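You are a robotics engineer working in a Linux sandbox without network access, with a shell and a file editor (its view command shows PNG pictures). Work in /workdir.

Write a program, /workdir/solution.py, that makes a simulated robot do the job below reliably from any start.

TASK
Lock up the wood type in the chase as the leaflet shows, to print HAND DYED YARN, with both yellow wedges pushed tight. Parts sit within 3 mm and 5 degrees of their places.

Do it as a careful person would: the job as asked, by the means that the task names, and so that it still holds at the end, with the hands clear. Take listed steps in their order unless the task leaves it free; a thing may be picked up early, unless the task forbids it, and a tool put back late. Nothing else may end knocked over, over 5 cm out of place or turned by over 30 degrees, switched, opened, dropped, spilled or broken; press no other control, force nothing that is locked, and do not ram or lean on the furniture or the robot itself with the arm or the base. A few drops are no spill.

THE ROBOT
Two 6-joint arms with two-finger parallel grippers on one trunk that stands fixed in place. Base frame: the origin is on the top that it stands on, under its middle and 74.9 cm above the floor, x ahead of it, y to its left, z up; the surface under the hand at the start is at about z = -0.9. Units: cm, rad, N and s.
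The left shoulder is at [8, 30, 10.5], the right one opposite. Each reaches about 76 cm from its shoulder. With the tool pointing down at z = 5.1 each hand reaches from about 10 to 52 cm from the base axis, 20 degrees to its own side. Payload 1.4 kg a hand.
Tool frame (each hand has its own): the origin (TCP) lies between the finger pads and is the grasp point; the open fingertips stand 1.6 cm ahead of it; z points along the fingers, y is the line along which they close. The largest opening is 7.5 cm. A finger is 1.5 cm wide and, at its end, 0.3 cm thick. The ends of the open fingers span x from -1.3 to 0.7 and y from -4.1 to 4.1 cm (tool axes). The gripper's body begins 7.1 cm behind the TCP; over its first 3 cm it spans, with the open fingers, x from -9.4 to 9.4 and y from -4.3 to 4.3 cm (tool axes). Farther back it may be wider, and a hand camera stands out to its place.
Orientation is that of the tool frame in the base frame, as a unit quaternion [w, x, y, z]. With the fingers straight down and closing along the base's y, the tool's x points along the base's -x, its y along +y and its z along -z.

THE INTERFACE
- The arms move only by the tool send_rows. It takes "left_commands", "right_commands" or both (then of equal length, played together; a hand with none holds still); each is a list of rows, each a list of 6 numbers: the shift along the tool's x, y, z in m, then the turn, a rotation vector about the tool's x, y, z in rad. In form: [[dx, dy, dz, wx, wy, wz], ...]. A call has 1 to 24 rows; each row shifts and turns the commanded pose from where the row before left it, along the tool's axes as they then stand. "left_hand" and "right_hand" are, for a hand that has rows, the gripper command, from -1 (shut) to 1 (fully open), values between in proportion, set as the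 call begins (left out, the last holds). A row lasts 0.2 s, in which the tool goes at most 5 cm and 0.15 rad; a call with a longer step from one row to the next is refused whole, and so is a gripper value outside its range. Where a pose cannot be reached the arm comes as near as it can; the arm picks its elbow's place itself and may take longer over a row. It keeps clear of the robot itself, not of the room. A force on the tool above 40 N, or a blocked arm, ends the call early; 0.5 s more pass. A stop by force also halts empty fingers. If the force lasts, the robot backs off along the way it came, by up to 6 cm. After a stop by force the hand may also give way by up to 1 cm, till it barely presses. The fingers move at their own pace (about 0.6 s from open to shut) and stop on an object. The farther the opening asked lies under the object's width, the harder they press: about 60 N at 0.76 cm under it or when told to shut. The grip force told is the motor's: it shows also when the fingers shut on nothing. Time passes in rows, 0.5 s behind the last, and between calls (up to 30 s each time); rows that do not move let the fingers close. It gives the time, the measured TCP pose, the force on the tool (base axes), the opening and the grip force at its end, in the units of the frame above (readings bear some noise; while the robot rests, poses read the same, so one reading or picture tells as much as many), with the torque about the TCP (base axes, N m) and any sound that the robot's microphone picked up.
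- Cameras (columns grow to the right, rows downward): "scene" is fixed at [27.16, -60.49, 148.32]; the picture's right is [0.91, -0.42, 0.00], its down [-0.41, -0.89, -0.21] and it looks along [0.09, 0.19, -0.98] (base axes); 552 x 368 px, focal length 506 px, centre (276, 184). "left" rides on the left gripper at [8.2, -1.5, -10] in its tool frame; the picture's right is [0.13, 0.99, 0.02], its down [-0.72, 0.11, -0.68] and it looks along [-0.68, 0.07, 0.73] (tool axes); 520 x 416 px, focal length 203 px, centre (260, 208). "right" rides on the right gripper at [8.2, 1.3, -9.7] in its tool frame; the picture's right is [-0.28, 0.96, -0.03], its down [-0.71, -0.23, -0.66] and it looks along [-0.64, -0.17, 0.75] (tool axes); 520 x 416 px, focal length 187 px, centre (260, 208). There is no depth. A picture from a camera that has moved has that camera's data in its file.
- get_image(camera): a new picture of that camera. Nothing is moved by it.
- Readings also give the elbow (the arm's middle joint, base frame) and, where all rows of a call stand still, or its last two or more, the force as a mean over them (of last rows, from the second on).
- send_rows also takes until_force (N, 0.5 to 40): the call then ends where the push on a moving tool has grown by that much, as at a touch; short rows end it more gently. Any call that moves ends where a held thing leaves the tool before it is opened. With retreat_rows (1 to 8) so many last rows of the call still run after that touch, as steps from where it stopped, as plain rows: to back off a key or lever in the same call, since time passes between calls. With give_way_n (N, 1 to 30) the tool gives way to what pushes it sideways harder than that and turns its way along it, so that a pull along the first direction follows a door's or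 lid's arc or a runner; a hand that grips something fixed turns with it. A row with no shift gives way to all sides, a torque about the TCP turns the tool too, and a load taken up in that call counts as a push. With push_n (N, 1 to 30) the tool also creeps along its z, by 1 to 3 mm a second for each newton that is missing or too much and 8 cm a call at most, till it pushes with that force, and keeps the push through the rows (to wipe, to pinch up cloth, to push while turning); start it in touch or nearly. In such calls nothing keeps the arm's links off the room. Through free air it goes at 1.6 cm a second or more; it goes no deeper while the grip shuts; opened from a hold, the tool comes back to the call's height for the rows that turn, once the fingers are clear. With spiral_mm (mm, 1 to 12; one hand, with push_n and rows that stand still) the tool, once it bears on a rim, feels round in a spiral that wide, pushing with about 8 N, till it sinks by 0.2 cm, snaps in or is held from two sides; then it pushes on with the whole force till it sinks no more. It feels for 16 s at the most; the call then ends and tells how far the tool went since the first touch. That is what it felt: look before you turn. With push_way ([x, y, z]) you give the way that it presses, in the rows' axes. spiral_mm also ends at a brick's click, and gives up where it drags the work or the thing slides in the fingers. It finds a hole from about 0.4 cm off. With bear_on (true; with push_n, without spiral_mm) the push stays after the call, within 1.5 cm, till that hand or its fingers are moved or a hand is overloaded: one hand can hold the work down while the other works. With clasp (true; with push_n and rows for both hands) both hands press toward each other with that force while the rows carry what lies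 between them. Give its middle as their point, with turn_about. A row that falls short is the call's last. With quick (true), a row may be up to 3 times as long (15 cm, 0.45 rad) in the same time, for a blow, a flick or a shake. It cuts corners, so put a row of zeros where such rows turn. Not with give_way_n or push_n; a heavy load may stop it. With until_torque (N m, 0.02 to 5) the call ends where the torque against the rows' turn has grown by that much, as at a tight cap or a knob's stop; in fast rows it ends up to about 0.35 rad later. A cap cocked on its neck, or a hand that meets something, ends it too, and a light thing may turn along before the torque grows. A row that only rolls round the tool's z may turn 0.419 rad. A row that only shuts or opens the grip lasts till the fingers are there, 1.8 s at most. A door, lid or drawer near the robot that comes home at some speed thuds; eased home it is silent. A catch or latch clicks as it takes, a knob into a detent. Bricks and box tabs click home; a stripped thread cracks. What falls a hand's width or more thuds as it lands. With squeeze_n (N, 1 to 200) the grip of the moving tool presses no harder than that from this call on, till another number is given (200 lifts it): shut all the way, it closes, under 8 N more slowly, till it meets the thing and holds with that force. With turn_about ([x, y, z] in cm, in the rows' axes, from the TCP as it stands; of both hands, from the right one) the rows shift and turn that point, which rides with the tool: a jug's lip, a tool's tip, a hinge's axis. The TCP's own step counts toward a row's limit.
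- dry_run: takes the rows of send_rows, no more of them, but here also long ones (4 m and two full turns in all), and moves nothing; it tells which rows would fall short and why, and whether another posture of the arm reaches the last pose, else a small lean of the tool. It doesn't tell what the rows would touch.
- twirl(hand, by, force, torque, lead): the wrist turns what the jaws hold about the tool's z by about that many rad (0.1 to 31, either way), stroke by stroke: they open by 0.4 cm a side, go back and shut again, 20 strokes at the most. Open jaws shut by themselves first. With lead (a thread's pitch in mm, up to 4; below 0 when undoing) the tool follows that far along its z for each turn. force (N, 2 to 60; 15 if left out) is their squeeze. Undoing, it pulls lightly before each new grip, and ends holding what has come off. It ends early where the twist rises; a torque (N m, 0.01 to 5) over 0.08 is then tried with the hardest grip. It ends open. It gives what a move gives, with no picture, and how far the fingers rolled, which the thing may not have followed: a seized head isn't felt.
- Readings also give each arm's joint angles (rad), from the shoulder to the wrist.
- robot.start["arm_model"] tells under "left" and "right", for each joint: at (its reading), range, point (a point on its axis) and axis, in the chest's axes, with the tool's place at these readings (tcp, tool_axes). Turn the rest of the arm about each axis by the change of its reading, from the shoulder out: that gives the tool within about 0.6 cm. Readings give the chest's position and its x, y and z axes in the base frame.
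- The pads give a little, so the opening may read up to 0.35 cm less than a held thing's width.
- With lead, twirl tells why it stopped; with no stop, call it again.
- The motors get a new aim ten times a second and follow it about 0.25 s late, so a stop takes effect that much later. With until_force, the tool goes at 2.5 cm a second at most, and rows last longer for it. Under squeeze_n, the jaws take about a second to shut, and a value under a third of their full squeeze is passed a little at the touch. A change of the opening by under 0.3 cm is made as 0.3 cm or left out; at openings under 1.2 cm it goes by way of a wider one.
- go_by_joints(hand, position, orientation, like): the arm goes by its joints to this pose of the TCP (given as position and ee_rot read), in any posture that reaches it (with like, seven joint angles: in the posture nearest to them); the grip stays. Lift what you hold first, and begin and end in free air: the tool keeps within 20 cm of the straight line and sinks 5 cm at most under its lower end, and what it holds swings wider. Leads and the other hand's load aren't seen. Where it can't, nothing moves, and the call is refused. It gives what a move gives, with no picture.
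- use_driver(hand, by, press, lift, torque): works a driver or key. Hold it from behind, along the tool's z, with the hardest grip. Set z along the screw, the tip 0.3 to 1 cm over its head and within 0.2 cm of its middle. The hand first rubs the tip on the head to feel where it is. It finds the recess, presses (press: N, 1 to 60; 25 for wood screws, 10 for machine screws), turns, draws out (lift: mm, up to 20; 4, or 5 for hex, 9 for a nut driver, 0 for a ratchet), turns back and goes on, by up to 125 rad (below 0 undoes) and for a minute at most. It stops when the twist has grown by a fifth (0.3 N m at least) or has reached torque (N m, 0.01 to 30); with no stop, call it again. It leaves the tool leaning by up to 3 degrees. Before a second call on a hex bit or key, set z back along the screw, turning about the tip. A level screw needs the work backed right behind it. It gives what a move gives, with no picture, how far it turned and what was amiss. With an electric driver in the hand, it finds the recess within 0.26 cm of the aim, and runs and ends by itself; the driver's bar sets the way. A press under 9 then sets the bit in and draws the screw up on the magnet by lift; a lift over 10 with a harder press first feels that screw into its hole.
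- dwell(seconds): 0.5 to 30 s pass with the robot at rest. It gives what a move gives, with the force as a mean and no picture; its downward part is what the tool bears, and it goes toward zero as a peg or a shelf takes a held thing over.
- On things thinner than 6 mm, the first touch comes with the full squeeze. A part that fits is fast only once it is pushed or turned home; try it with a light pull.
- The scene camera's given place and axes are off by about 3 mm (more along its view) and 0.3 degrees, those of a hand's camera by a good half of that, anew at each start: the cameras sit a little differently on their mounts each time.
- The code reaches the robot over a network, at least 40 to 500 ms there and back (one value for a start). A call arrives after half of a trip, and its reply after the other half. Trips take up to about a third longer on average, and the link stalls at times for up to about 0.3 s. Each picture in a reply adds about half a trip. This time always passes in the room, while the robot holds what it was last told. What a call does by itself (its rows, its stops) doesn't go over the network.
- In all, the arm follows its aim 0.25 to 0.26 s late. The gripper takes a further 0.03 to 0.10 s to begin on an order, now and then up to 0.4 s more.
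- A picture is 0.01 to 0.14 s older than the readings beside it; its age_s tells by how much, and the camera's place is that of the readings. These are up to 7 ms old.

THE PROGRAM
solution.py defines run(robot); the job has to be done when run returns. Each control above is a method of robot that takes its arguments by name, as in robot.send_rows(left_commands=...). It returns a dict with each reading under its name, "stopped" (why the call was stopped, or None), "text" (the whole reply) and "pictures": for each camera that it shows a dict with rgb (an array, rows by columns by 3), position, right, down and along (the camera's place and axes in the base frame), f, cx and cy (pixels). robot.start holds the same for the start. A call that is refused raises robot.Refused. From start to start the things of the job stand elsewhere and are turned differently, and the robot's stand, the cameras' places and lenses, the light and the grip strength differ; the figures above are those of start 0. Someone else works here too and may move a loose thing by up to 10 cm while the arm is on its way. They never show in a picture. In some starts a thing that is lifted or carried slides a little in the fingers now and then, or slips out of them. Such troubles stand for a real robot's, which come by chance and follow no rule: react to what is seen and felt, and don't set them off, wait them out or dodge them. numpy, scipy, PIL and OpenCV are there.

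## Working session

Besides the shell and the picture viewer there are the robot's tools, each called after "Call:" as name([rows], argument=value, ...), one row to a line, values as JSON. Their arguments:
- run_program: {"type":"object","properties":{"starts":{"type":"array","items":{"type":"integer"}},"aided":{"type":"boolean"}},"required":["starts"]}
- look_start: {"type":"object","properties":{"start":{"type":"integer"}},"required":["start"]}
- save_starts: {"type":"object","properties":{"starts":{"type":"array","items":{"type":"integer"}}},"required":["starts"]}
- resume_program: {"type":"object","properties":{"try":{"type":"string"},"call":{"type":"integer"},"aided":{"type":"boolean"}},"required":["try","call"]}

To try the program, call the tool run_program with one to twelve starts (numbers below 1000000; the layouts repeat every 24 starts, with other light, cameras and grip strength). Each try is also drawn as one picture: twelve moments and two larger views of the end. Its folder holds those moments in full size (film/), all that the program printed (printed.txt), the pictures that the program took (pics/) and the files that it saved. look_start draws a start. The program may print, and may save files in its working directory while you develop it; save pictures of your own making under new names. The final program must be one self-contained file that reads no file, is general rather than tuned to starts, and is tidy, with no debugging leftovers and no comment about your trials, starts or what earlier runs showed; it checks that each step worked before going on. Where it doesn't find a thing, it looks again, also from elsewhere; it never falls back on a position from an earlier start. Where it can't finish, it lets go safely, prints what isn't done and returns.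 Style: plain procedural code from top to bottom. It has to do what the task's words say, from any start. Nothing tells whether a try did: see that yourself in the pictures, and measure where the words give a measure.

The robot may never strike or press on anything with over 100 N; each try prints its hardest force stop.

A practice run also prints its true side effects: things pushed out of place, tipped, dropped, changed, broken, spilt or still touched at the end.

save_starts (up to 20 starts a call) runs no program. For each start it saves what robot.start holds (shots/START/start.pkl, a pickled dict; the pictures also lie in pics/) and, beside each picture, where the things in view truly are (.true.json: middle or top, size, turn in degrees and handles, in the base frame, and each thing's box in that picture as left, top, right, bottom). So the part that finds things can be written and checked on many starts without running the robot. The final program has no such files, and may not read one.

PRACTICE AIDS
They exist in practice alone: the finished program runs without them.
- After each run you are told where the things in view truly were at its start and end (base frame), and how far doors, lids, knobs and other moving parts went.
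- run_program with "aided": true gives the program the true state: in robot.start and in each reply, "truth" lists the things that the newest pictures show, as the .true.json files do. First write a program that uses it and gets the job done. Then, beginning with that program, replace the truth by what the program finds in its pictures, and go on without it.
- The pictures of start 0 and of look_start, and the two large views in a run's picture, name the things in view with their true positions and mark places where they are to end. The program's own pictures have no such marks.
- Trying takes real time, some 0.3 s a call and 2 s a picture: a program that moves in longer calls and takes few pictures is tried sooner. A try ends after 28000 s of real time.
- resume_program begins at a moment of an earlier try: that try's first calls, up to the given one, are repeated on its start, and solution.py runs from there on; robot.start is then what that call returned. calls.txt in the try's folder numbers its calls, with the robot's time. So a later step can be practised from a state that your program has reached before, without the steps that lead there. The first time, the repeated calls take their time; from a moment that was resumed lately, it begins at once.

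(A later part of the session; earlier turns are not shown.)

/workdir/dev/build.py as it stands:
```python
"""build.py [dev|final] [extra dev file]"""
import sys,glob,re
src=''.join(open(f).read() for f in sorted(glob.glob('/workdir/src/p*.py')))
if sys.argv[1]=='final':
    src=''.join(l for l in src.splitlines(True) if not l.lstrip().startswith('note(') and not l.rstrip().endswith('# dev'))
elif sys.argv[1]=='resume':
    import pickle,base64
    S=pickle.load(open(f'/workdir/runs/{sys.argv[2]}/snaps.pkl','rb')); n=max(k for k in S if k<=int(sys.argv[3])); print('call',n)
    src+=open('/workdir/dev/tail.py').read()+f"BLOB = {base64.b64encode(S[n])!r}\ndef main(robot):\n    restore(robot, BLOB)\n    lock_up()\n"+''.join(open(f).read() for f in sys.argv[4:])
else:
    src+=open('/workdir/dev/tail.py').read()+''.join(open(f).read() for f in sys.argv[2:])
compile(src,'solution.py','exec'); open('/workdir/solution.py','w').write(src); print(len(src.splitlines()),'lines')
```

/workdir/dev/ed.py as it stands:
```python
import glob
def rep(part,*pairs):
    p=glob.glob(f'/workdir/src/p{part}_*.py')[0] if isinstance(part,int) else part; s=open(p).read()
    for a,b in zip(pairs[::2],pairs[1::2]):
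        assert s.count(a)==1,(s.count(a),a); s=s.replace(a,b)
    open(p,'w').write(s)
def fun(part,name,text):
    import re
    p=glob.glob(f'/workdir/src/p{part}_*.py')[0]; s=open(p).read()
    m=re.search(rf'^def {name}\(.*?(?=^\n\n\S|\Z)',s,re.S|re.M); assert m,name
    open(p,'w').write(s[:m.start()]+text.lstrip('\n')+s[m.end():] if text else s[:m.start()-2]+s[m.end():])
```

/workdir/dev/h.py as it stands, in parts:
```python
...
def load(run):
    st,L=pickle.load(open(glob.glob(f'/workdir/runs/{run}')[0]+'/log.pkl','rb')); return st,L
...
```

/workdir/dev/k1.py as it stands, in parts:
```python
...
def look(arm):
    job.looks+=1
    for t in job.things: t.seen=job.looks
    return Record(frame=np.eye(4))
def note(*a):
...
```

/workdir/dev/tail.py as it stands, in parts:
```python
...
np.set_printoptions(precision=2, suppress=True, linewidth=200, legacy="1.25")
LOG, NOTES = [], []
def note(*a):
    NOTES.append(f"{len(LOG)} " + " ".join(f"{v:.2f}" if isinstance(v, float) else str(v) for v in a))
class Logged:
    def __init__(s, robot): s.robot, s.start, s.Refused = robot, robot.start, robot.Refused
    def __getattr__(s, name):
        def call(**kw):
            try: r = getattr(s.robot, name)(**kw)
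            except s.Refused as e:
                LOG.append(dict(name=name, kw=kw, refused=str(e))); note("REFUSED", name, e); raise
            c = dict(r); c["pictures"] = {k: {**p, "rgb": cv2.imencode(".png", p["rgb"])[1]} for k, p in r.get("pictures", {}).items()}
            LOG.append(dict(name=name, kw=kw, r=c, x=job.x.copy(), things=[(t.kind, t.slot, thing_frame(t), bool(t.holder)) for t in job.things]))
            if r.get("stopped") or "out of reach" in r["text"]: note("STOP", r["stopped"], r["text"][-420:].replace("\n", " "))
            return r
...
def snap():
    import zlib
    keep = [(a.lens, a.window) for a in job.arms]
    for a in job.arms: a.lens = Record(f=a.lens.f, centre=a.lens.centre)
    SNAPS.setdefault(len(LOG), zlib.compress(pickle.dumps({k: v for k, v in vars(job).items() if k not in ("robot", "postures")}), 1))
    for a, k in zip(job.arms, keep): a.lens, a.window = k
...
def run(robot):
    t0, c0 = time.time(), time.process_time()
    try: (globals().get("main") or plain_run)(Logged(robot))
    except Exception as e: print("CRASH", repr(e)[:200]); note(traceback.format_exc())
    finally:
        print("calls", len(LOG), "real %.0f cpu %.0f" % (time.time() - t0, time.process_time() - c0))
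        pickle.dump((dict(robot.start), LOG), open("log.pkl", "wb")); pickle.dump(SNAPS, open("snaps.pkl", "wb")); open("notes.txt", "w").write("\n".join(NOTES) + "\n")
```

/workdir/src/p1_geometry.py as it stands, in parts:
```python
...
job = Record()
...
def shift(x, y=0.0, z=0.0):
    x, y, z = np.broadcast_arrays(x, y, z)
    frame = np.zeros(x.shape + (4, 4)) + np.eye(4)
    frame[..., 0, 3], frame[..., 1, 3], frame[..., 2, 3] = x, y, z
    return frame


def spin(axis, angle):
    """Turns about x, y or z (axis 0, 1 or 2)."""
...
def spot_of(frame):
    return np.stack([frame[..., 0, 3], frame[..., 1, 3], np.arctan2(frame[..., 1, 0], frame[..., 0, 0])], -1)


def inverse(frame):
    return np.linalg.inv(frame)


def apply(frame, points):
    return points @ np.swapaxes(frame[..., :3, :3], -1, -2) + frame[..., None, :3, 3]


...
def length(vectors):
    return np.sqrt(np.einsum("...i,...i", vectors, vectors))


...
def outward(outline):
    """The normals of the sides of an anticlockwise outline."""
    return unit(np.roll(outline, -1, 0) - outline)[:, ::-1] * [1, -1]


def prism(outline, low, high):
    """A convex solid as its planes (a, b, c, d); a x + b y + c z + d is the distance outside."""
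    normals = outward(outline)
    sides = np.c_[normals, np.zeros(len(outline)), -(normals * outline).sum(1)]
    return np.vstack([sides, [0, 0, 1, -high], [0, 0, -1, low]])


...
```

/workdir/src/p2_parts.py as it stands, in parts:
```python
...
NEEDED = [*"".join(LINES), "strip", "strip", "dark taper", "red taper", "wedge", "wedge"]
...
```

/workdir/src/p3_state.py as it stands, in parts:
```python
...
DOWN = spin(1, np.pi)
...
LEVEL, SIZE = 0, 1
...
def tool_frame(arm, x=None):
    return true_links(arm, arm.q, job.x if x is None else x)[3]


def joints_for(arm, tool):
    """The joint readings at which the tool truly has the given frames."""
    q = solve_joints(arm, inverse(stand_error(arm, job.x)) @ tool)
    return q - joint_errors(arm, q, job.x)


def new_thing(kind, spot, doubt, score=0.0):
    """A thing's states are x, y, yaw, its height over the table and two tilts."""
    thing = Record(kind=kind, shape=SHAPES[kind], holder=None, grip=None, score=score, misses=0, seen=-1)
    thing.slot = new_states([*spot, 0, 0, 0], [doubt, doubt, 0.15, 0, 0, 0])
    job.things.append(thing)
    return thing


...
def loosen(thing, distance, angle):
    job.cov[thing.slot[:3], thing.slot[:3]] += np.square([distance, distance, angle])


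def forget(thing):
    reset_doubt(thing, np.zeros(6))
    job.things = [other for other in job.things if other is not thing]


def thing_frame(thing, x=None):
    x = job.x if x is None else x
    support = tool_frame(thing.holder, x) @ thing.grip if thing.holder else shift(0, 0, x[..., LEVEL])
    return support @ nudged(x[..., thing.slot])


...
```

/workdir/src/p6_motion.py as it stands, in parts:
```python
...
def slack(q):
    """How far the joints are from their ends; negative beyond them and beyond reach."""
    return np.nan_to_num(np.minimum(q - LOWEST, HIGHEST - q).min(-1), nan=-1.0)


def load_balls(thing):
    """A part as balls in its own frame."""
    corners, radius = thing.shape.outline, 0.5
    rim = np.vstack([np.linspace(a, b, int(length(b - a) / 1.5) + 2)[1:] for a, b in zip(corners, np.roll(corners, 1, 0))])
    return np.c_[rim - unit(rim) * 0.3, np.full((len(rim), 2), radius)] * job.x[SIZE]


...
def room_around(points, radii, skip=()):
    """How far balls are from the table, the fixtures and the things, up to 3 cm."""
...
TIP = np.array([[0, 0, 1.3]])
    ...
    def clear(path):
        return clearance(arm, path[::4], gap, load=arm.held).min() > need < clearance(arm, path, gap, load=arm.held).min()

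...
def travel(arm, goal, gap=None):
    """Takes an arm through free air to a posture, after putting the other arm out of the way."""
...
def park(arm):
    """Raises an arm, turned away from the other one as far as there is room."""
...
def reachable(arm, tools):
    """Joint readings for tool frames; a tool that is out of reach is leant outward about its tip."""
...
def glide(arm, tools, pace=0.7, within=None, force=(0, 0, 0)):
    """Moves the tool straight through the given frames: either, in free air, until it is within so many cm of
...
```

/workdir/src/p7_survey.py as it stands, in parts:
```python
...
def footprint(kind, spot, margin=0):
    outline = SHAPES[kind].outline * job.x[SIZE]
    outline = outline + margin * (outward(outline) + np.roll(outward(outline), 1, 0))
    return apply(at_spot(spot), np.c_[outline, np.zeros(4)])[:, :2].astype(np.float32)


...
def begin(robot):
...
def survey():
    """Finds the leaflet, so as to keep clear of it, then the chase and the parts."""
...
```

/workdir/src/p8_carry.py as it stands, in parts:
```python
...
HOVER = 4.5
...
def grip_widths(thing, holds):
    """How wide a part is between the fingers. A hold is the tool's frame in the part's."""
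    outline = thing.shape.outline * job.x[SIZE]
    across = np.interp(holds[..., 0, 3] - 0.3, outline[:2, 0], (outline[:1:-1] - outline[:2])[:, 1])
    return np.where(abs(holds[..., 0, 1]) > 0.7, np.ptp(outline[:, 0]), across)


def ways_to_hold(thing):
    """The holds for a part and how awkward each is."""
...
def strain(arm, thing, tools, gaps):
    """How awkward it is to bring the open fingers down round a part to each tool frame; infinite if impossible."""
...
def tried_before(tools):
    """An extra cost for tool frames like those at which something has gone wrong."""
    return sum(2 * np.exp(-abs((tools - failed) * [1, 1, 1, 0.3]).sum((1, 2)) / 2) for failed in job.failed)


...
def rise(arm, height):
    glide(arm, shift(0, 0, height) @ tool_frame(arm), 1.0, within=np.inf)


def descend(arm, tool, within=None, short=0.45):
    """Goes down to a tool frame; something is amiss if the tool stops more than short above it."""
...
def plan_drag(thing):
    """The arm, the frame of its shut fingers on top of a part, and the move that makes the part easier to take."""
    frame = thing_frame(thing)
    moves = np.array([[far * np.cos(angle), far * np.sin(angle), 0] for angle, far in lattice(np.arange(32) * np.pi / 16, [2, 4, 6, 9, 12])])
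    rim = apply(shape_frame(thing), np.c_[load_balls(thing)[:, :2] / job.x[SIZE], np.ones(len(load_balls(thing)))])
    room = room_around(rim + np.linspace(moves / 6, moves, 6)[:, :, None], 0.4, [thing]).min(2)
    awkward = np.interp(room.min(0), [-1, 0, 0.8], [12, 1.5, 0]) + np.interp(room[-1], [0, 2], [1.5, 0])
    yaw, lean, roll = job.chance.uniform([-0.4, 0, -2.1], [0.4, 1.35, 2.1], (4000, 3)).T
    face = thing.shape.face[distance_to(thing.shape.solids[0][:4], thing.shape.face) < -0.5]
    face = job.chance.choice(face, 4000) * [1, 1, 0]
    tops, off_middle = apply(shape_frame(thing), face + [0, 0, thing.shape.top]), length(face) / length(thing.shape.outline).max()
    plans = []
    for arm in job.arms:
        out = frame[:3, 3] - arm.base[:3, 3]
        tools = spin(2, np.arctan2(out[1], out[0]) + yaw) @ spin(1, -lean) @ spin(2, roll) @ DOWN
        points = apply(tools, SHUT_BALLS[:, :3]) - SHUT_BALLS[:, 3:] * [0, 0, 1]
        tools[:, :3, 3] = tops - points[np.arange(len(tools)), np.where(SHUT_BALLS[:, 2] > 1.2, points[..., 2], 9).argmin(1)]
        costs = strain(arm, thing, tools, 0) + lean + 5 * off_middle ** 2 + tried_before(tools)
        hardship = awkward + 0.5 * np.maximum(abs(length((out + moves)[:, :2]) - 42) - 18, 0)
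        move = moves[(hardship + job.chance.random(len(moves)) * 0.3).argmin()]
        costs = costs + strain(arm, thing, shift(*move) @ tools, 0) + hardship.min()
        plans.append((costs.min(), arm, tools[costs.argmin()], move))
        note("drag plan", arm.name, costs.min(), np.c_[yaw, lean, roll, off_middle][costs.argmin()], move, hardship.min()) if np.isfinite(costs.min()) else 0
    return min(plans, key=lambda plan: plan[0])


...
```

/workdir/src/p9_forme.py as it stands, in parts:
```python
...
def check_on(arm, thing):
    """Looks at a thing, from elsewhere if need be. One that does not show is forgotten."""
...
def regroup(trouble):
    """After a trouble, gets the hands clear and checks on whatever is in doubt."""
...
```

```bash
cd /workdir && cat > /tmp/e.py <<'E'
exec(open('dev/ed.py').read())
fun(8,'plan_drag','''
# The four long edges of the shut fingers, each from its tip back.
RIDGES = np.array([[[x, 0.3 * side, 1.6], [root, 0.9 * side, -1.7]] for x, root in ((0.7, 0.7), (-0.45, -3.1)) for side in (1, -1)])


def plan_drag(thing, count=30000):
    """For a part that cannot be gripped where it lies: the cost, the arm, the frame of its shut fingers hooked over
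    one of the part's top edges, and the move that makes the part easier to take."""
    frame, top = thing_frame(thing), thing.shape.top * job.x[SIZE]
    corners = footprint(thing.kind, spot_of(frame))
    side = job.chance.integers(4, size=count)
    share, beyond, slant, far, yaw, lean, roll = job.chance.uniform([0, 0.3, -1.1, 2.5, -0.7, 0.4, -2.1],
                                                                    [1, 1.2, 1.1, 6, 0.7, 1.25, 2.1], (count, 7)).T
    edges, inward = (np.roll(corners, -1, 0) - corners)[side], np.arctan2(*-outward(corners)[side].T[::-1])
    hooks = shift(*(corners[side] + edges * share[:, None]).T, frame[2, 3] + top) @ spin(2, inward)
    ways = spin(2, inward + slant)[:, :3, 0]
    moves, walls = ways * far[:, None], prism(corners, 0, 1)[:4]
    base = (-(hooks[:, :, 3] @ walls.T - 0.01) / np.maximum(ways @ walls[:, :3].T, 1e-6)).min(1)
    awkward = (np.interp(base / top, [0.6, 1, 1.3], [6, 1, 0], np.inf) + np.interp(beyond, [0.3, 0.9], [2, 0])
               + np.interp(length(edges) * (0.5 - abs(share - 0.5)), [0.3, 0.6, 1.2], [4, 1, 0], np.inf))
    plans = []
    for arm in job.arms:
        out = (frame - arm.base)[:2, 3]
        tools = spin(2, np.arctan2(out[1], out[0]) + yaw - inward) @ spin(1, -lean) @ spin(2, roll) @ DOWN
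        tips, roots = apply(tools, RIDGES[:, 0]), apply(tools, RIDGES[:, 1])
        rises = (roots - tips) / np.maximum((roots - tips)[..., :1], 1e-3)
        crossings = tips + rises * (tips[..., :1].max(1, keepdims=True) + beyond[:, None, None] - tips[..., :1])
        lowest = np.arange(count), crossings[..., 2].argmin(1)
        tools, slope = hooks @ shift(*-crossings[lowest].T) @ tools, rises[lowest][:, 2]
        gain = np.maximum(abs(length(out) - 42), 18) - np.maximum(abs(length(out + moves[:, :2]) - 42), 18)
        costs = (awkward + np.interp(slope * np.cos(slant), [0.1, 0.25, 0.4], [5, 1, 0], np.inf)
                 + np.interp(slope, [0.55, 1], [0, 4], None, np.inf) + tried_before(tools) + 0.7 * (6 - gain))
        fair = np.argsort(np.where(slack(joints_for(arm, tools)) > 0.03, costs, np.inf))[:400]
        rim = apply(frame, load_balls(thing)[:, :3]) + np.linspace(moves[fair] / 4, moves[fair], 4)[:, :, None]
        room = room_around(rim + [0, 0, 0.8], 0.4, [thing]).min(2)
        costs = (costs[fair] + np.interp(room.min(0), [-1, 0, 0.8], [12, 1.5, 0]) + strain(arm, thing, tools[fair], 0)
                 + strain(arm, thing, shift(*moves[fair].T) @ tools[fair], 0))
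        best = fair[costs.argmin()]
        plans.append((costs.min(), arm, tools[best], moves[best]))
        note("drag plan", arm.name, costs.min(), "beyond slant yaw lean roll slope base gain", np.c_[beyond, slant, yaw, lean, roll, slope, base / top, gain][best]) if np.isfinite(costs.min()) else 0
    return min(plans, key=lambda plan: plan[0])
''')
fun(8,'drag','''
def drag(arm, thing, tool, move):
    """Draws a part over the table by its top edge."""
    hooked = inverse(thing_frame(thing)) @ tool
    job.failed.append(tool)
    travel(arm, reachable(arm, shift(0, 0, 3) @ tool), 0)
    for height in (1.5, 0.5):
        look(arm)
        tool = thing_frame(thing) @ hooked
        descend(arm, shift(0, 0, height) @ tool, 0.2, np.inf)
    left = glide(arm, tool, 0.3, force=(0, 0, -1.5))
    note("hooked", thing.seen == job.looks, left)
    start = tool_frame(arm)
    left = glide(arm, shift(*move) @ tool, 0.5, force=(0, 0, -1.5))
    note("dragged", left)
    job.x[thing.slot[:2]] += 0.9 * (apply(tool_frame(arm), TIP) - apply(start, TIP))[0, :2]
    loosen(thing, 1.5, 0.3)
    rise(arm, HOVER)
''')
E
python /tmp/e.py; ls /tmp/j_*; cat dev/k1.py
```

```text
/tmp/j_014_start0.pkl
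/tmp/j_014_start2.pkl
/tmp/j_014_start7.pkl
/tmp/j_015_start12.pkl
/tmp/j_016_start28.pkl
/tmp/j_016_start29.pkl
/tmp/j_016_start33.pkl
/tmp/j_016_start38.pkl
/tmp/j_016_start43.pkl
/tmp/j_016_start44.pkl
/tmp/j_016_start46.pkl
/tmp/j_016_start47.pkl
# the plan on a kinematic stub, from surveyed states
exec(open('dev/h.py').read())
import traceback
LOG=[dict(r={})]; V=os.environ.get('V')
def press(arm,line,way,force): return 0
def look(arm):
    job.looks+=1
    for t in job.things: t.seen=job.looks
    return Record(frame=np.eye(4))
def note(*a):
    if V: print(*[f"{v:.2f}" if isinstance(v, float) else v for v in a]) if a[0] not in('descend','touch','in hand','grip','end','press') else 0
    elif a[0]=='fetch': print(f' {a[1][:4]}{a[3][0]}{a[4]:.1f}',end='')
    elif a[0]=='relay': print('>',end='')
    elif a[0]=='drag': print(' DRAG',end='')
    elif a[0]=='push plan' and a[2]>2 and job.arms[a[1]=='right'].at_work: print(f'(p{a[2]:.1f})',end='')
    elif a[0]=='TROUBLE':
        print(f'[{a[1]}]',end=''); job.n+=1
        if job.n>3: raise KeyError
class S(Stub):
    def gap(s,arm,g):
        if g<.1:
            for t in job.things:
                h=inverse(thing_frame(t))@tool_frame(arm)
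                if t is not job.chase and distance_to(solids_of(t)[0],apply(tool_frame(arm),np.array([[0,0,1.3]])))[0]<0: return float(grip_widths(t,h))
        return g
co=carry_out
carry_out=lambda st: co(st) if sum(t.kind==st.kind for t in job.things)>sum(s.kind==st.kind and s.thing is not None for s in job.steps) else print(' no',st.kind,end='')
for n in sys.argv[1:]:
    f=glob.glob(f'/tmp/j_*start{n}.pkl')[0]; vars(job).update(vars(pickle.load(open(f,'rb')))); job.robot=S(load(f[7:-4])[0]); job.n=0; t0=time.time()
    for a in job.arms: job.robot.setq(a,a.q); a.aim=a.q; a.parked=np.array([.7*a.side,-.4,1.2,1.3,0,0]); a.at_work=a is job.views[-1].arm
    job.ground = np.vstack([job.x[thing.slot[:2]] for thing in job.things] + FEET); job.steps, job.failed, job.last_seen = leaflet_steps(), [], {}
    for t in job.things: t.shape=SHAPES[t.kind]
    print(n,end=':')
    try: lock_up()
    except (KeyError,Trouble): pass
    except Exception as e: print(traceback.format_exc()[-500:] if all(s.thing for s in job.steps) or not job.steps[-3].thing else '',end='')
    print(' calls',job.robot.calls,'rows',job.robot.rows,'%.0fs'%(time.time()-t0))
```

```bash
cd /workdir && cat > dev/g1.py <<'E'
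exec(open('dev/h.py').read())
vars(job).update(vars(pickle.load(open('/tmp/j_014_start7.pkl','rb')))); job.failed=[]; job.things=[job.chase]; job.fixtures=job.fixtures[1:]
for a in job.arms: a.parked=np.array([.7*a.side,-.4,1.2,1.3,0,0])
N=[]
def note(*a): N.append(a[-1])
arm=job.arms[1]
for kind in sys.argv[1:]:
  for r in (62,65,68,71,74,76):
    for yaw in (0,30,60,90):
        t=new_thing(kind,[6+r,-30,np.radians(yaw)],.1); N.clear(); t0=time.time()
        holds,aw=ways_to_hold(t); pc=(aw+strain(arm,t,thing_frame(t)@holds,grip_widths(t,holds)+1.5)).min()
        c,_,tool,move=plan_drag(t); print(kind,r,yaw,'pick %.1f'%pc,'drag %.1f'%c,N[-1] if N else '',move[:2],'%.1fs'%(time.time()-t0)); forget(t)
E
python dev/g1.py D strip
```

```text
D 62 0 pick 2.0 drag 2.8 [ 1.06  0.34  0.02  0.98 -1.34  0.45  1.55  2.  ] [-3.99 -1.42] 0.3s
D 62 30 pick 2.1 drag 2.8 [ 1.17 -0.69  0.35  0.99 -0.47  0.53  1.67  2.  ] [-3.38  0.58] 0.3s
D 62 60 pick 2.1 drag 2.8 [ 0.92 -0.34  0.05  1.09 -1.23  0.48  1.55  2.  ] [-3.3  -2.81] 0.3s
D 62 90 pick 2.0 drag 2.8 [ 1.02  0.53  0.36  0.96 -1.06  0.55  1.45  2.  ] [-3.53 -2.05] 0.3s
D 65 0 pick 2.5 drag 0.7 [ 1.04  0.38 -0.31  1.05 -0.67  0.44  1.58  5.  ] [-5.14 -2.06] 0.3s
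D 65 30 pick 4.5 drag 0.7 [ 1.04 -0.09 -0.56  1.21  1.47  0.41  1.47  5.  ] [-5.34 -2.47] 0.3s
D 65 60 pick 4.5 drag 0.7 [ 1.14  0.13 -0.43  1.   -1.16  0.44  1.83  5.  ] [-5.53  2.32] 0.2s
D 65 90 pick 2.5 drag 0.7 [ 0.98  0.29 -0.54  1.05 -0.66  0.46  1.9   5.  ] [-5.51 -1.65] 0.3s
D 68 0 pick inf drag 0.2 [ 1.11  0.09 -0.21  1.01 -0.47  0.52  1.47  5.73] [-5.74 -0.54] 0.2s
D 68 30 pick inf drag 0.2 [ 0.9  -0.39  0.62  0.93  1.39  0.51  1.58  5.67] [-5.68 -0.74] 0.3s
D 68 60 pick inf drag 0.4 [0.95 0.54 0.68 1.15 1.25 0.44 1.54 5.64] [-5.64 -0.1 ] 0.3s
D 68 90 pick inf drag 0.1 [1.18 0.03 0.05 0.94 1.49 0.49 1.82 5.8 ] [-5.8  -0.16] 0.3s
D 71 0 pick inf drag 0.3 [0.89 0.03 0.19 1.03 1.11 0.39 1.46 5.98] [-5.98 -0.18] 0.3s
D 71 30 pick inf drag 0.6 [ 1.03 -0.18 -0.43  1.16 -0.95  0.41  1.49  5.42] [-5.45 -1.94] 0.2s
D 71 60 pick inf drag 0.8 [ 0.95 -0.66 -0.31  1.06 -1.41  0.45  1.48  5.31] [-5.35 -2.18] 0.2s
D 71 90 pick inf drag 0.7 [ 1.15 -0.17 -0.14  1.05 -1.44  0.36  1.85  5.38] [-5.38  0.94] 0.2s
D 74 0 pick inf drag 2.3 [ 0.92 -0.15  0.21  1.17  1.32  0.23  1.48  5.66] [-5.67  0.83] 0.2s
D 74 30 pick inf drag 1.6 [ 0.9   0.43 -0.22  1.15 -1.68  0.35  1.92  4.74] [-4.83  3.45] 0.2s
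D 74 60 pick inf drag 1.2 [ 0.86 -0.73 -0.31  1.19 -1.27  0.43  1.4   5.17] [-5.19 -1.68] 0.2s
D 74 90 pick inf drag 2.3 [0.93 0.83 0.17 1.24 1.45 0.38 1.39 4.08] [-4.19  3.87] 0.2s
D 76 0 pick inf drag 6.3 [ 0.56  0.2  -0.02  1.2   1.56  0.25  1.86  0.73] [-0.84  4.09] 0.1s
D 76 30 pick inf drag 6.3 [ 0.87 -0.19  0.2   1.19  1.63  0.22  1.32  2.69] [-2.69 -0.93] 0.1s
D 76 60 pick inf drag 5.0 [0.58 0.02 0.19 1.24 1.27 0.25 1.46 2.04] [-2.14 -3.93] 0.1s
D 76 90 pick inf drag 3.4 [ 0.97  0.36 -0.01  1.17  1.38  0.44  1.56  1.68] [-1.84  4.96] 0.2s
strip 62 0 pick 1.6 drag 3.5 [ 1.19 -0.99  0.1   0.94 -1.47  0.56  1.3   2.  ] [-3.81 -2.5 ] 0.3s
strip 62 30 pick 2.1 drag 3.7 [ 0.98  0.92 -0.43  0.93  1.32  0.55  1.17  2.  ] [-3.38  0.45] 0.3s
strip 62 60 pick 4.1 drag 3.5 [ 1.03  1.01  0.18  1.06 -1.    0.54  1.34  2.  ] [-4.15 -2.2 ] 0.2s
strip 62 90 pick 5.5 drag 3.5 [ 0.89 -1.   -0.25  0.67  2.03  0.55  1.32  2.  ] [-2.91  4.53] 0.3s
strip 65 0 pick 2.2 drag 1.8 [ 1.07  1.05 -0.36  1.11  1.2   0.52  1.44  4.73] [-4.79  2.72] 0.3s
strip 65 30 pick 2.9 drag 1.7 [ 0.93  1.01 -0.19  1.08 -1.61  0.49  1.34  4.94] [-4.94  0.17] 0.3s
strip 65 60 pick 5.6 drag 1.7 [1.04 0.96 0.19 0.71 1.57 0.58 1.24 4.9 ] [-4.94 -2.31] 0.3s
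strip 65 90 pick inf drag 2.9 [ 1.13 -0.98  0.62  0.96  1.23  0.56  1.28  2.95] [-3.12  4.7 ] 0.3s
strip 68 0 pick 3.3 drag 2.3 [0.7  1.05 0.04 0.9  1.67 0.56 1.34 5.02] [-5.09  2.89] 0.2s
strip 68 30 pick 5.4 drag 1.5 [1.18 0.82 0.54 1.   1.46 0.58 1.04 5.54] [-5.56  1.31] 0.2s
strip 68 60 pick 7.0 drag 1.5 [ 1.02  1.   -0.59  0.89 -1.31  0.56  1.31  4.82] [-4.86 -2.49] 0.2s
strip 68 90 pick inf drag 2.8 [ 0.92 -0.83  0.29  0.92  0.8   0.57  1.05  3.58] [-3.71  4.05] 0.2s
strip 71 0 pick 5.5 drag 1.9 [ 0.83  0.99 -0.28  0.75  1.8   0.5   1.3   4.79] [-4.87  3.17] 0.2s
strip 71 30 pick 7.6 drag 1.7 [ 1.08  1.07 -0.02  1.    1.11  0.66  1.49  5.74] [-5.74 -0.16] 0.2s
strip 71 60 pick inf drag 1.4 [1.11 0.84 0.03 0.99 0.87 0.51 1.06 5.67] [-5.69 -1.84] 0.2s
strip 71 90 pick inf drag 3.4 [ 0.88 -0.78  0.44  1.    1.15  0.46  1.    3.67] [-3.77  3.7 ] 0.2s
strip 74 0 pick inf drag 2.9 [ 1.03  0.83 -0.62  1.11 -1.17  0.58  1.06  3.5 ] [-3.58  3.26] 0.2s
strip 74 30 pick inf drag 2.3 [ 0.75  0.95 -0.36  1.11 -1.04  0.44  1.23  5.09] [-5.09  0.47] 0.2s
strip 74 60 pick inf drag 3.5 [0.94 1.02 0.23 1.12 1.27 0.37 1.37 4.56] [-4.61 -2.52] 0.2s
strip 74 90 pick inf drag 5.0 [ 0.65  0.29 -0.44  1.19 -1.51  0.51  1.3   1.48] [-1.7   5.74] 0.2s
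strip 76 0 pick inf drag 3.0 [ 0.84 -0.97  0.01  1.15 -1.21  0.62  1.26  3.46] [-3.5  -2.39] 0.2s
strip 76 30 pick inf drag 2.1 [ 1.18  1.09 -0.3   1.01 -1.19  0.61  1.2   5.88] [-5.88 -0.25] 0.2s
strip 76 60 pick inf drag 4.5 [1.05 0.84 0.28 1.16 1.4  0.29 0.96 5.43] [-5.46 -1.81] 0.2s
strip 76 90 pick inf drag 8.8 [ 0.54  0.01 -0.23  1.22 -1.53  0.36  7.54 -0.3 ] [ 0.07 -5.98] 0.1s
```

```bash
cd /workdir && cat > /tmp/e.py <<'E'
exec(open('dev/ed.py').read())
rep(8,'''    start = tool_frame(arm)
    left = glide(arm, shift(*move) @ tool, 0.5, force=(0, 0, -1.5))
    note("dragged", left)
    job.x[thing.slot[:2]] += 0.9 * (apply(tool_frame(arm), TIP) - apply(start, TIP))[0, :2]
    loosen(thing, 1.5, 0.3)
''','''    lever = complex(*(apply(tool, TIP)[0, :2] - job.x[thing.slot[:2]]))
    loosen(thing, 1.5, 0.3)
    left = glide(arm, shift(*move) @ tool, 0.5, force=(0, 0, -1.5))
    note("dragged", left)
    pull = 0.85 * complex(*move[:2])
    turn = (lever.conjugate() * pull).imag / (abs(lever) ** 2 + 20)
    pull += lever * (1 - np.exp(1j * turn))
    job.x[thing.slot[:3]] += pull.real, pull.imag, turn
''','''np.interp(room.min(0), [-1, 0, 0.8], [12, 1.5, 0]) + strain(arm, thing, tools[fair], 0)
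                 + strain''','''np.interp(room.min(0), [-1, 0, 0.8], [12, 1.5, 0]) + np.interp(room[-1], [0, 2], [1.5, 0])
                 + strain(arm, thing, tools[fair], 0) + strain''')
rep('dev/tail.py','''    NOTES.append(f"{len(LOG)} " + " ".join(f"{v:.2f}" if isinstance(v, float) else str(v) for v in a))
''','''    print(f"{len(LOG)} " + " ".join(f"{v:.2f}" if isinstance(v, float) else str(v) for v in a), file=NOTES, flush=True)
''','LOG, NOTES = [], []','import faulthandler, resource\nLOG, NOTES, LIMIT = [], open("notes.txt", "w"), 1350\nfaulthandler.enable(NOTES)',
'''        def call(**kw):
''','''        def call(**kw):
            if len(LOG) > LIMIT: raise KeyboardInterrupt("cut off")
''','except Exception as e: print','except BaseException as e: print','; open("notes.txt", "w").write("\\n".join(NOTES) + "\\n")','',
'''"real %.0f cpu %.0f" % (time.time() - t0, time.process_time() - c0))''','''"real %.0f cpu %.0f mem %d" % (time.time() - t0, time.process_time() - c0, resource.getrusage(0).ru_maxrss // 1024))''')
E
python /tmp/e.py; cat > dev/m_drag.py <<'E'
LIMIT = 400
def ease(thing):
    holds, aw = ways_to_hold(thing)
    return min((aw + strain(arm, thing, thing_frame(thing) @ holds, grip_widths(thing, holds) + 1.5)).min() for arm in job.arms)
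def main(robot):
    begin(robot); survey(); snap()
    for thing in list(job.things):
        if thing.kind in NEEDED and min(length((thing_frame(thing) - a.base)[:2, 3]) for a in job.arms) > 63:
            for _ in range(5):
                e = ease(thing); note("ease", thing.kind, job.x[thing.slot[:3]], e)
                if e < 3: break
                try:
                    cost, arm, tool, move = plan_drag(thing)
                    if np.isinf(cost): break
                    note("drag", move); drag(arm, thing, tool, move); note("guess", job.x[thing.slot[:3]]); check_on(arm, thing)
                except Trouble as t:
                    regroup(t)
                    if not any(thing is o for o in job.things): break
    for arm in job.arms: park(arm)
E
python dev/build.py dev dev/m_drag.py
```

```text
1990 lines
```

Call:
run_program(starts=[0,4,6,7,12,14,17,20], aided=true)

```text
start 0: the program ran to its end; ended at 353 s after 118 calls; force stops 0; side effects: none; picture: runs/019_start0/film.png
truly, at the start (base frame, cm): iron chase middle [44.9, -22.7, 0.0], turned -31.0 degrees; letter n block middle [66.8, -18.4, 0.3], turned -104.0 degrees; letter a block middle [42.6, -3.5, 0.3], turned 3.0 degrees; letter h block middle [35.4, -7.1, 0.3], turned 16.0 degrees; furniture strip middle [57.6, -28.7, 0.0], turned 60.0 degrees; letter d block middle [31.1, -36.2, 0.3], turned -168.0 degrees; letter e block middle [63.8, -51.5, 0.3], turned 160.0 degrees; letter y block middle [34.2, 0.5, 0.3], turned -32.0 degrees; letter d block middle [13.4, 2.3, 0.3], turned 54.0 degrees; furniture strip middle [36.1, -44.9, 0.0], turned 42.0 degrees; letter n block middle [10.6, -15.4, 0.3], turned 86.0 degrees; letter r block middle [20.5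, -38.3, 0.3], turned 10.0 degrees; letter a block middle [28.7, -13.4, 0.3], turned 54.0 degrees; letter y block middle [76.2, -25.7, 0.3], turned -38.0 degrees; dark taper stick middle [63.6, -33.3, 0.0], turned 54.0 degrees; red taper stick middle [77.7, -38.7, 0.0], turned 51.0 degrees
truly, at the end (base frame, cm): iron chase middle [44.9, -22.7, 0.0], turned -31.0 degrees; letter d block middle [15.0, -24.6, 0.3], turned 140.0 degrees; letter n block middle [66.8, -18.4, 0.3], turned -104.0 degrees; letter a block middle [42.6, -3.5, 0.3], turned 3.0 degrees; letter h block middle [35.4, -7.1, 0.3], turned 16.0 degrees; furniture strip middle [57.6, -28.7, 0.0], turned 60.0 degrees; letter d block middle [31.1, -36.2, 0.3], turned -168.0 degrees; letter e block middle [63.8, -51.5, 0.3], turned 160.0 degrees; letter y block middle [34.2, 0.5, 0.3], turned -32.0 degrees; letter d block middle [13.4, 2.3, 0.3], turned 54.0 degrees; furniture strip middle [36.1, -44.9, 0.0], turned 42.0 degrees; letter n block middle [10.6, -15.4, 0.3], turned 86.0 degrees; letter a block middle [28.7, -13.4, 0.3], turned 54.0 degrees; letter y block middle [64.6, -25.6, 0.3], turned -42.0 degrees; dark taper stick middle [63.7, -33.4, 0.0], turned 54.0 degrees; red taper stick middle [64.9, -38.4, 0.0], turned 50.0 degrees
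calls 118 real 466 cpu 84 mem 373

start 4: the program ran to its end; ended at 310 s after 93 calls; force stops 0; side effects: none; picture: runs/019_start4/film.png
truly, at the start (base frame, cm): iron chase middle [37.7, -16.8, 0.3], turned -56.0 degrees; letter d block middle [39.6, -40.7, 0.6], turned 141.0 degrees; letter n block middle [13.9, -21.4, 0.6], turned -109.0 degrees; letter a block middle [9.4, -14.4, 0.6], turned -11.0 degrees; letter h block middle [50.3, -46.5, 0.6], turned -64.0 degrees; furniture strip middle [36.5, -35.6, 0.3], turned -137.0 degrees; letter d block middle [74.6, -26.3, 0.6], turned -84.0 degrees; letter e block middle [33.5, 4.9, 0.6], turned 146.0 degrees; letter y block middle [19.3, -7.5, 0.6], turned 15.0 degrees; letter d block middle [12.1, -0.9, 0.6], turned 28.0 degrees; furniture strip middle [58.1, -57.7, 0.3], turned 136.0 degrees; letter n block middle [21.9, 16.0, 0.6], turned -3.0 degrees; letter r block middle [57.6, -41.8, 0.6], turned 2.0 degrees; letter a block middle [37.6, 13.4, 0.6], turned 139.0 degrees; letter y block middle [-5.5, -8.2, 0.6], turned -131.0 degrees; dark taper stick middle [58.1, -32.8, 0.3], turned -39.0 degrees
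truly, at the end (base frame, cm): iron chase middle [37.7, -16.8, 0.3], turned -56.0 degrees; letter d block middle [39.6, -40.7, 0.6], turned 141.0 degrees; letter n block middle [13.9, -21.4, 0.6], turned -109.0 degrees; letter a block middle [9.4, -14.4, 0.6], turned -11.0 degrees; letter h block middle [50.3, -46.5, 0.6], turned -64.0 degrees; furniture strip middle [36.5, -35.6, 0.3], turned -137.0 degrees; letter d block middle [65.6, -27.9, 0.6], turned -84.0 degrees; letter e block middle [33.5, 4.9, 0.6], turned 146.0 degrees; letter y block middle [19.3, -7.5, 0.6], turned 15.0 degrees; letter d block middle [12.1, -0.9, 0.6], turned 28.0 degrees; furniture strip middle [58.1, -57.7, 0.3], turned 136.0 degrees; letter n block middle [21.9, 16.0, 0.6], turned -3.0 degrees; letter r block middle [57.6, -41.8, 0.6], turned 2.0 degrees; letter a block middle [37.6, 13.4, 0.6], turned 139.0 degrees; letter y block middle [-5.5, -8.2, 0.6], turned -131.0 degrees; dark taper stick middle [58.1, -32.8, 0.3], turned -39.0 degrees
calls 93 real 465 cpu 107 mem 601

start 6: the program ran to its end; ended at 324 s after 113 calls; force stops 0; side effects: none; picture: runs/019_start6/film.png
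truly, at the start (base frame, cm): iron chase middle [38.5, -16.5, 0.8], turned -29.0 degrees; letter n block middle [27.2, -5.0, 1.0], turned 110.0 degrees; letter a block middle [41.3, -0.2, 1.0], turned -75.0 degrees; letter h block middle [56.4, -11.0, 1.0], turned 46.0 degrees; furniture strip middle [51.0, -37.5, 0.8], turned -131.0 degrees; letter d block middle [75.8, -21.9, 1.0], turned -116.0 degrees; letter e block middle [2.8, -15.9, 1.0], turned 6.0 degrees; letter y block middle [32.4, -31.0, 1.0], turned 52.0 degrees; letter d block middle [21.1, -8.4, 1.0], turned -145.0 degrees; furniture strip middle [50.0, -26.4, 0.8], turned 37.0 degrees; letter n block middle [18.3, -27.9, 1.0], turned -64.0 degrees; letter r block middle [62.7, -31.5, 1.0], turned -98.0 degrees; letter a block middle [23.1, 9.7, 1.0], turned 156.0 degrees; letter y block middle [15.6, 16.1, 1.0], turned -124.0 degrees; dark taper stick middle [68.4, -45.5, 0.8], turned 102.0 degrees; red taper stick middle [60.9, -42.1, 0.8], turned 73.0 degrees
truly, at the end (base frame, cm): iron chase middle [38.5, -16.5, 0.8], turned -29.0 degrees; letter d block middle [19.7, -18.3, 1.0], turned 152.0 degrees; letter n block middle [27.2, -5.0, 1.0], turned 110.0 degrees; letter a block middle [41.3, -0.2, 1.0], turned -75.0 degrees; letter h block middle [56.4, -11.0, 1.0], turned 46.0 degrees; furniture strip middle [51.0, -37.5, 0.8], turned -131.0 degrees; letter d block middle [66.0, -25.6, 1.0], turned -131.0 degrees; letter y block middle [32.4, -31.0, 1.0], turned 52.0 degrees; letter d block middle [21.1, -8.4, 1.0], turned -145.0 degrees; furniture strip middle [50.0, -26.4, 0.8], turned 37.0 degrees; letter r block middle [62.7, -31.5, 1.0], turned -98.0 degrees; letter a block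 middle [23.1, 9.7, 1.0], turned 156.0 degrees; letter y block middle [15.6, 16.1, 1.0], turned -124.0 degrees; dark taper stick middle [62.7, -45.1, 0.8], turned 101.0 degrees; red taper stick middle [59.7, -41.9, 0.8], turned 84.0 degrees; wedge quoin middle [10.4, -6.4, 0.9], turned 104.0 degrees
calls 113 real 471 cpu 86 mem 377

start 7: the program ran to its end; ended at 474 s after 162 calls; force stops 0; side effects: none; picture: runs/019_start7/film.png
truly, at the start (base frame, cm): iron chase middle [41.0, -19.7, 0.9], turned -38.0 degrees; letter d block middle [81.5, -21.2, 1.2], turned 28.0 degrees; letter n block middle [33.2, 1.0, 1.2], turned 123.0 degrees; letter h block middle [24.2, -37.8, 1.2], turned -104.0 degrees; furniture strip middle [56.8, -30.4, 0.9], turned -120.0 degrees; letter e block middle [14.7, -19.6, 1.2], turned -29.0 degrees; letter y block middle [0.2, -14.5, 1.2], turned 81.0 degrees; letter d block middle [22.1, 13.3, 1.2], turned -22.0 degrees; furniture strip middle [78.5, -38.0, 0.9], turned 63.0 degrees; letter n block middle [33.6, -46.2, 1.2], turned 37.0 degrees; letter r block middle [15.5, -4.5, 1.2], turned 110.0 degrees; letter a block middle [13.8, 9.5, 1.2], turned -67.0 degrees; letter y block middle [27.1, -9.9, 1.2], turned 169.0 degrees; dark taper stick middle [32.7, -34.8, 0.9], turned -24.0 degrees; red taper stick middle [63.1, -56.3, 0.9], turned 153.0 degrees; wedge quoin middle [63.3, -17.0, 1.0], turned -50.0 degrees
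truly, at the end (base frame, cm): iron chase middle [41.0, -19.7, 0.9], turned -38.0 degrees; letter d block middle [80.9, -14.7, 1.2], turned 24.0 degrees; letter n block middle [33.2, 1.0, 1.2], turned 123.0 degrees; letter a block middle [17.8, -29.6, 1.2], turned 110.0 degrees; letter h block middle [24.2, -37.8, 1.2], turned -104.0 degrees; furniture strip middle [56.8, -30.4, 0.9], turned -120.0 degrees; letter d block middle [21.1, -21.1, 1.2], turned -174.0 degrees; letter e block middle [14.7, -19.6, 1.2], turned -29.0 degrees; letter y block middle [0.2, -14.5, 1.2], turned 81.0 degrees; letter d block middle [22.1, 13.3, 1.2], turned -22.0 degrees; furniture strip middle [63.7, -36.6, 0.9], turned 61.0 degrees; letter n block middle [33.6, -46.2, 1.2], turned 37.0 degrees; letter r block middle [15.5, -4.5, 1.2], turned 110.0 degrees; letter a block middle [13.8, 9.5, 1.2], turned -67.0 degrees; letter y block middle [27.1, -9.9, 1.2], turned 169.0 degrees; dark taper stick middle [32.7, -34.8, 0.9], turned -24.0 degrees
calls 162 real 564 cpu 108 mem 409

start 12: the program ran to its end; ended at 822 s after 277 calls; force stops 0; side effects: none; picture: runs/019_start12/film.png
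truly, at the start (base frame, cm): iron chase middle [44.6, 26.6, 0.8], turned -140.0 degrees; letter d block middle [67.0, 53.6, 1.1], turned 159.0 degrees; letter n block middle [60.0, 64.4, 1.1], turned -147.0 degrees; letter a block middle [32.7, 15.9, 1.1], turned -56.0 degrees; letter h block middle [48.7, 3.8, 1.1], turned -20.0 degrees; furniture strip middle [68.6, 34.2, 0.8], turned 49.0 degrees; letter d block middle [25.2, 25.6, 1.1], turned 81.0 degrees; letter e block middle [13.1, 11.0, 1.1], turned 132.0 degrees; letter y block middle [18.8, -7.8, 1.1], turned 161.0 degrees; letter d block middle [51.8, 47.8, 1.1], turned 156.0 degrees; furniture strip middle [64.8, 20.3, 0.8], turned -138.0 degrees; letter n block middle [36.5, -0.4, 1.1], turned 60.0 degrees; letter r block middle [18.3, 23.5, 1.1], turned -60.0 degrees; letter a block middle [31.4, 36.5, 1.1], turned -20.0 degrees; letter y block middle [25.4, 4.2, 1.1], turned 75.0 degrees; dark taper stick middle [62.8, 41.5, 0.8], turned -128.0 degrees
truly, at the end (base frame, cm): iron chase middle [44.6, 26.6, 0.8], turned -140.0 degrees; letter d block middle [62.6, 50.7, 1.1], turned 158.0 degrees; letter n block middle [53.3, 58.9, 1.1], turned -145.0 degrees; letter a block middle [32.7, 15.9, 1.1], turned -56.0 degrees; letter h block middle [48.7, 3.8, 1.1], turned -20.0 degrees; furniture strip middle [77.5, 31.5, 0.8], turned 51.0 degrees; letter d block middle [25.2, 25.6, 1.1], turned 81.0 degrees; letter e block middle [13.1, 11.0, 1.1], turned 132.0 degrees; letter y block middle [18.8, -7.8, 1.1], turned 161.0 degrees; letter d block middle [51.8, 47.8, 1.1], turned 156.0 degrees; furniture strip middle [64.8, 20.3, 0.8], turned -138.0 degrees; letter n block middle [36.5, -0.4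, 1.1], turned 60.0 degrees; letter r block middle [18.3, 23.5, 1.1], turned -60.0 degrees; letter a block middle [31.4, 36.5, 1.1], turned -20.0 degrees; letter y block middle [25.4, 4.2, 1.1], turned 75.0 degrees; dark taper stick middle [62.5, 40.5, 0.8], turned -132.0 degrees
calls 277 real 870 cpu 196 mem 532

start 14: the program ran to its end; ended at 400 s after 121 calls; force stops 0; side effects: none; picture: runs/019_start14/film.png
truly, at the start (base frame, cm): iron chase middle [44.5, 9.4, 0.7], turned 13.0 degrees; letter d block middle [49.7, 26.6, 1.0], turned -161.0 degrees; letter n block middle [29.6, 2.4, 1.0], turned -13.0 degrees; letter a block middle [75.3, 25.2, 1.0], turned 53.0 degrees; letter h block middle [27.3, 9.4, 1.0], turned 140.0 degrees; furniture strip middle [58.1, 7.7, 0.8], turned 99.0 degrees; letter d block middle [38.6, -12.6, 1.0], turned -166.0 degrees; letter e block middle [38.6, 24.1, 1.0], turned 88.0 degrees; letter y block middle [18.7, 16.4, 1.0], turned 115.0 degrees; letter d block middle [20.4, -12.7, 1.0], turned -54.0 degrees; furniture strip middle [74.0, 14.3, 0.8], turned -5.0 degrees; letter n block middle [51.7, -6.6, 1.0], turned 22.0 degrees; letter r block middle [6.4, 9.7, 1.0], turned -15.0 degrees; letter a block middle [13.7, 1.3, 1.0], turned -73.0 degrees; letter y block middle [45.3, -12.6, 1.0], turned -104.0 degrees; dark taper stick middle [61.4, 24.7, 0.8], turned -129.0 degrees
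truly, at the end (base frame, cm): iron chase middle [44.5, 9.4, 0.7], turned 13.0 degrees; letter d block middle [49.7, 26.6, 1.0], turned -161.0 degrees; letter n block middle [29.6, 2.4, 1.0], turned -13.0 degrees; letter a block middle [75.3, 25.2, 1.0], turned 53.0 degrees; letter h block middle [27.3, 9.4, 1.0], turned 140.0 degrees; furniture strip middle [58.1, 7.7, 0.8], turned 99.0 degrees; letter d block middle [38.6, -12.6, 1.0], turned -166.0 degrees; letter e block middle [38.6, 24.1, 1.0], turned 88.0 degrees; letter y block middle [18.7, 16.4, 1.0], turned 115.0 degrees; letter d block middle [20.4, -12.7, 1.0], turned -54.0 degrees; furniture strip middle [68.2, 16.8, 0.8], turned -5.0 degrees; letter n block middle [51.7, -6.6, 1.0], turned 22.0 degrees; letter r block middle [6.4, 9.7, 1.0], turned -15.0 degrees; letter a block middle [13.7, 1.3, 1.0], turned -73.0 degrees; letter y block middle [45.3, -12.6, 1.0], turned -104.0 degrees; dark taper stick middle [61.4, 24.7, 0.8], turned -129.0 degrees
calls 121 real 548 cpu 132 mem 449

start 17: the program ran to its end; ended at 341 s after 98 calls; force stops 0; side effects: none; picture: runs/019_start17/film.png
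truly, at the start (base frame, cm): iron chase middle [48.1, -26.0, 0.0], turned -49.0 degrees; letter d block middle [56.8, -37.2, 0.3], turned -75.0 degrees; letter n block middle [68.1, -61.5, 0.3], turned -95.0 degrees; letter a block middle [34.2, -39.2, 0.3], turned -18.0 degrees; letter h block middle [66.9, -28.5, 0.3], turned -47.0 degrees; furniture strip middle [72.6, -38.9, 0.1], turned 115.0 degrees; letter d block middle [20.4, -29.3, 0.3], turned 36.0 degrees; letter e block middle [12.4, -16.1, 0.3], turned -112.0 degrees; letter y block middle [45.8, 11.9, 0.3], turned -15.0 degrees; letter d block middle [19.0, -11.0, 0.3], turned 145.0 degrees; furniture strip middle [42.7, -49.3, 0.1], turned -46.0 degrees; letter n block middle [27.6, -15.9, 0.3], turned 125.0 degrees; letter r block middle [33.4, -12.5, 0.3], turned 161.0 degrees; letter a block middle [25.4, -7.9, 0.3], turned 131.0 degrees; letter y block middle [44.2, -5.5, 0.3], turned -163.0 degrees; dark taper stick middle [46.2, -68.5, 0.1], turned 54.0 degrees
truly, at the end (base frame, cm): iron chase middle [48.1, -26.0, 0.0], turned -49.0 degrees; letter d block middle [56.8, -37.2, 0.3], turned -75.0 degrees; letter n block middle [58.9, -58.8, 0.3], turned -103.0 degrees; letter a block middle [34.2, -39.2, 0.3], turned -18.0 degrees; letter h block middle [66.9, -28.5, 0.3], turned -47.0 degrees; furniture strip middle [64.8, -36.4, 0.1], turned 114.0 degrees; letter d block middle [20.4, -29.3, 0.3], turned 36.0 degrees; letter e block middle [12.4, -16.1, 0.3], turned -112.0 degrees; letter y block middle [45.8, 11.9, 0.3], turned -15.0 degrees; letter d block middle [19.0, -11.0, 0.3], turned 145.0 degrees; furniture strip middle [42.7, -49.3, 0.1], turned -46.0 degrees; letter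 n block middle [27.6, -15.9, 0.3], turned 125.0 degrees; letter r block middle [33.4, -12.5, 0.3], turned 161.0 degrees; letter a block middle [25.4, -7.9, 0.3], turned 131.0 degrees; letter y block middle [44.2, -5.5, 0.3], turned -163.0 degrees; dark taper stick middle [46.2, -68.5, 0.1], turned 54.0 degrees
calls 98 real 456 cpu 83 mem 371

start 20: the program ran to its end; ended at 368 s after 109 calls; force stops 0; side effects: none; picture: runs/019_start20/film.png
truly, at the start (base frame, cm): iron chase middle [40.6, -26.3, 0.5], turned -50.0 degrees; letter d block middle [41.9, -4.0, 0.8], turned -101.0 degrees; letter n block middle [51.7, -14.2, 0.8], turned 74.0 degrees; letter a block middle [27.8, -38.5, 0.8], turned 54.0 degrees; letter h block middle [58.3, -21.6, 0.8], turned -56.0 degrees; furniture strip middle [79.2, -39.2, 0.5], turned -41.0 degrees; letter d block middle [35.0, -10.1, 0.8], turned -21.0 degrees; letter e block middle [21.7, -2.2, 0.8], turned -144.0 degrees; letter y block middle [62.2, -28.6, 0.8], turned 89.0 degrees; letter d block middle [26.2, -45.1, 0.8], turned 160.0 degrees; furniture strip middle [50.5, -42.9, 0.5], turned 36.0 degrees; letter n block middle [72.5, -48.2, 0.8], turned -132.0 degrees; letter r block middle [13.4, -8.2, 0.8], turned 112.0 degrees; letter a block middle [39.0, 11.0, 0.8], turned -123.0 degrees; letter y block middle [44.0, -60.6, 0.8], turned -5.0 degrees; dark taper stick middle [54.1, -48.2, 0.5], turned -158.0 degrees
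truly, at the end (base frame, cm): iron chase middle [40.6, -26.3, 0.5], turned -50.0 degrees; letter d block middle [41.9, -4.0, 0.8], turned -101.0 degrees; letter n block middle [51.7, -14.2, 0.8], turned 74.0 degrees; letter a block middle [27.8, -38.5, 0.8], turned 54.0 degrees; letter h block middle [58.3, -21.6, 0.8], turned -56.0 degrees; furniture strip middle [68.5, -39.3, 0.5], turned -39.0 degrees; letter d block middle [35.0, -10.1, 0.8], turned -21.0 degrees; letter e block middle [21.7, -2.2, 0.8], turned -144.0 degrees; letter y block middle [62.2, -28.6, 0.8], turned 89.0 degrees; letter d block middle [26.2, -45.1, 0.8], turned 160.0 degrees; furniture strip middle [50.5, -42.9, 0.5], turned 36.0 degrees; letter n block middle [61.3, -52.4, 0.8], turned -135.0 degrees; letter r block middle [13.4, -8.2, 0.8], turned 112.0 degrees; letter a block middle [39.0, 11.0, 0.8], turned -123.0 degrees; letter y block middle [44.0, -60.6, 0.8], turned -5.0 degrees; dark taper stick middle [54.1, -48.2, 0.5], turned -158.0 degrees
calls 109 real 477 cpu 84 mem 415
```

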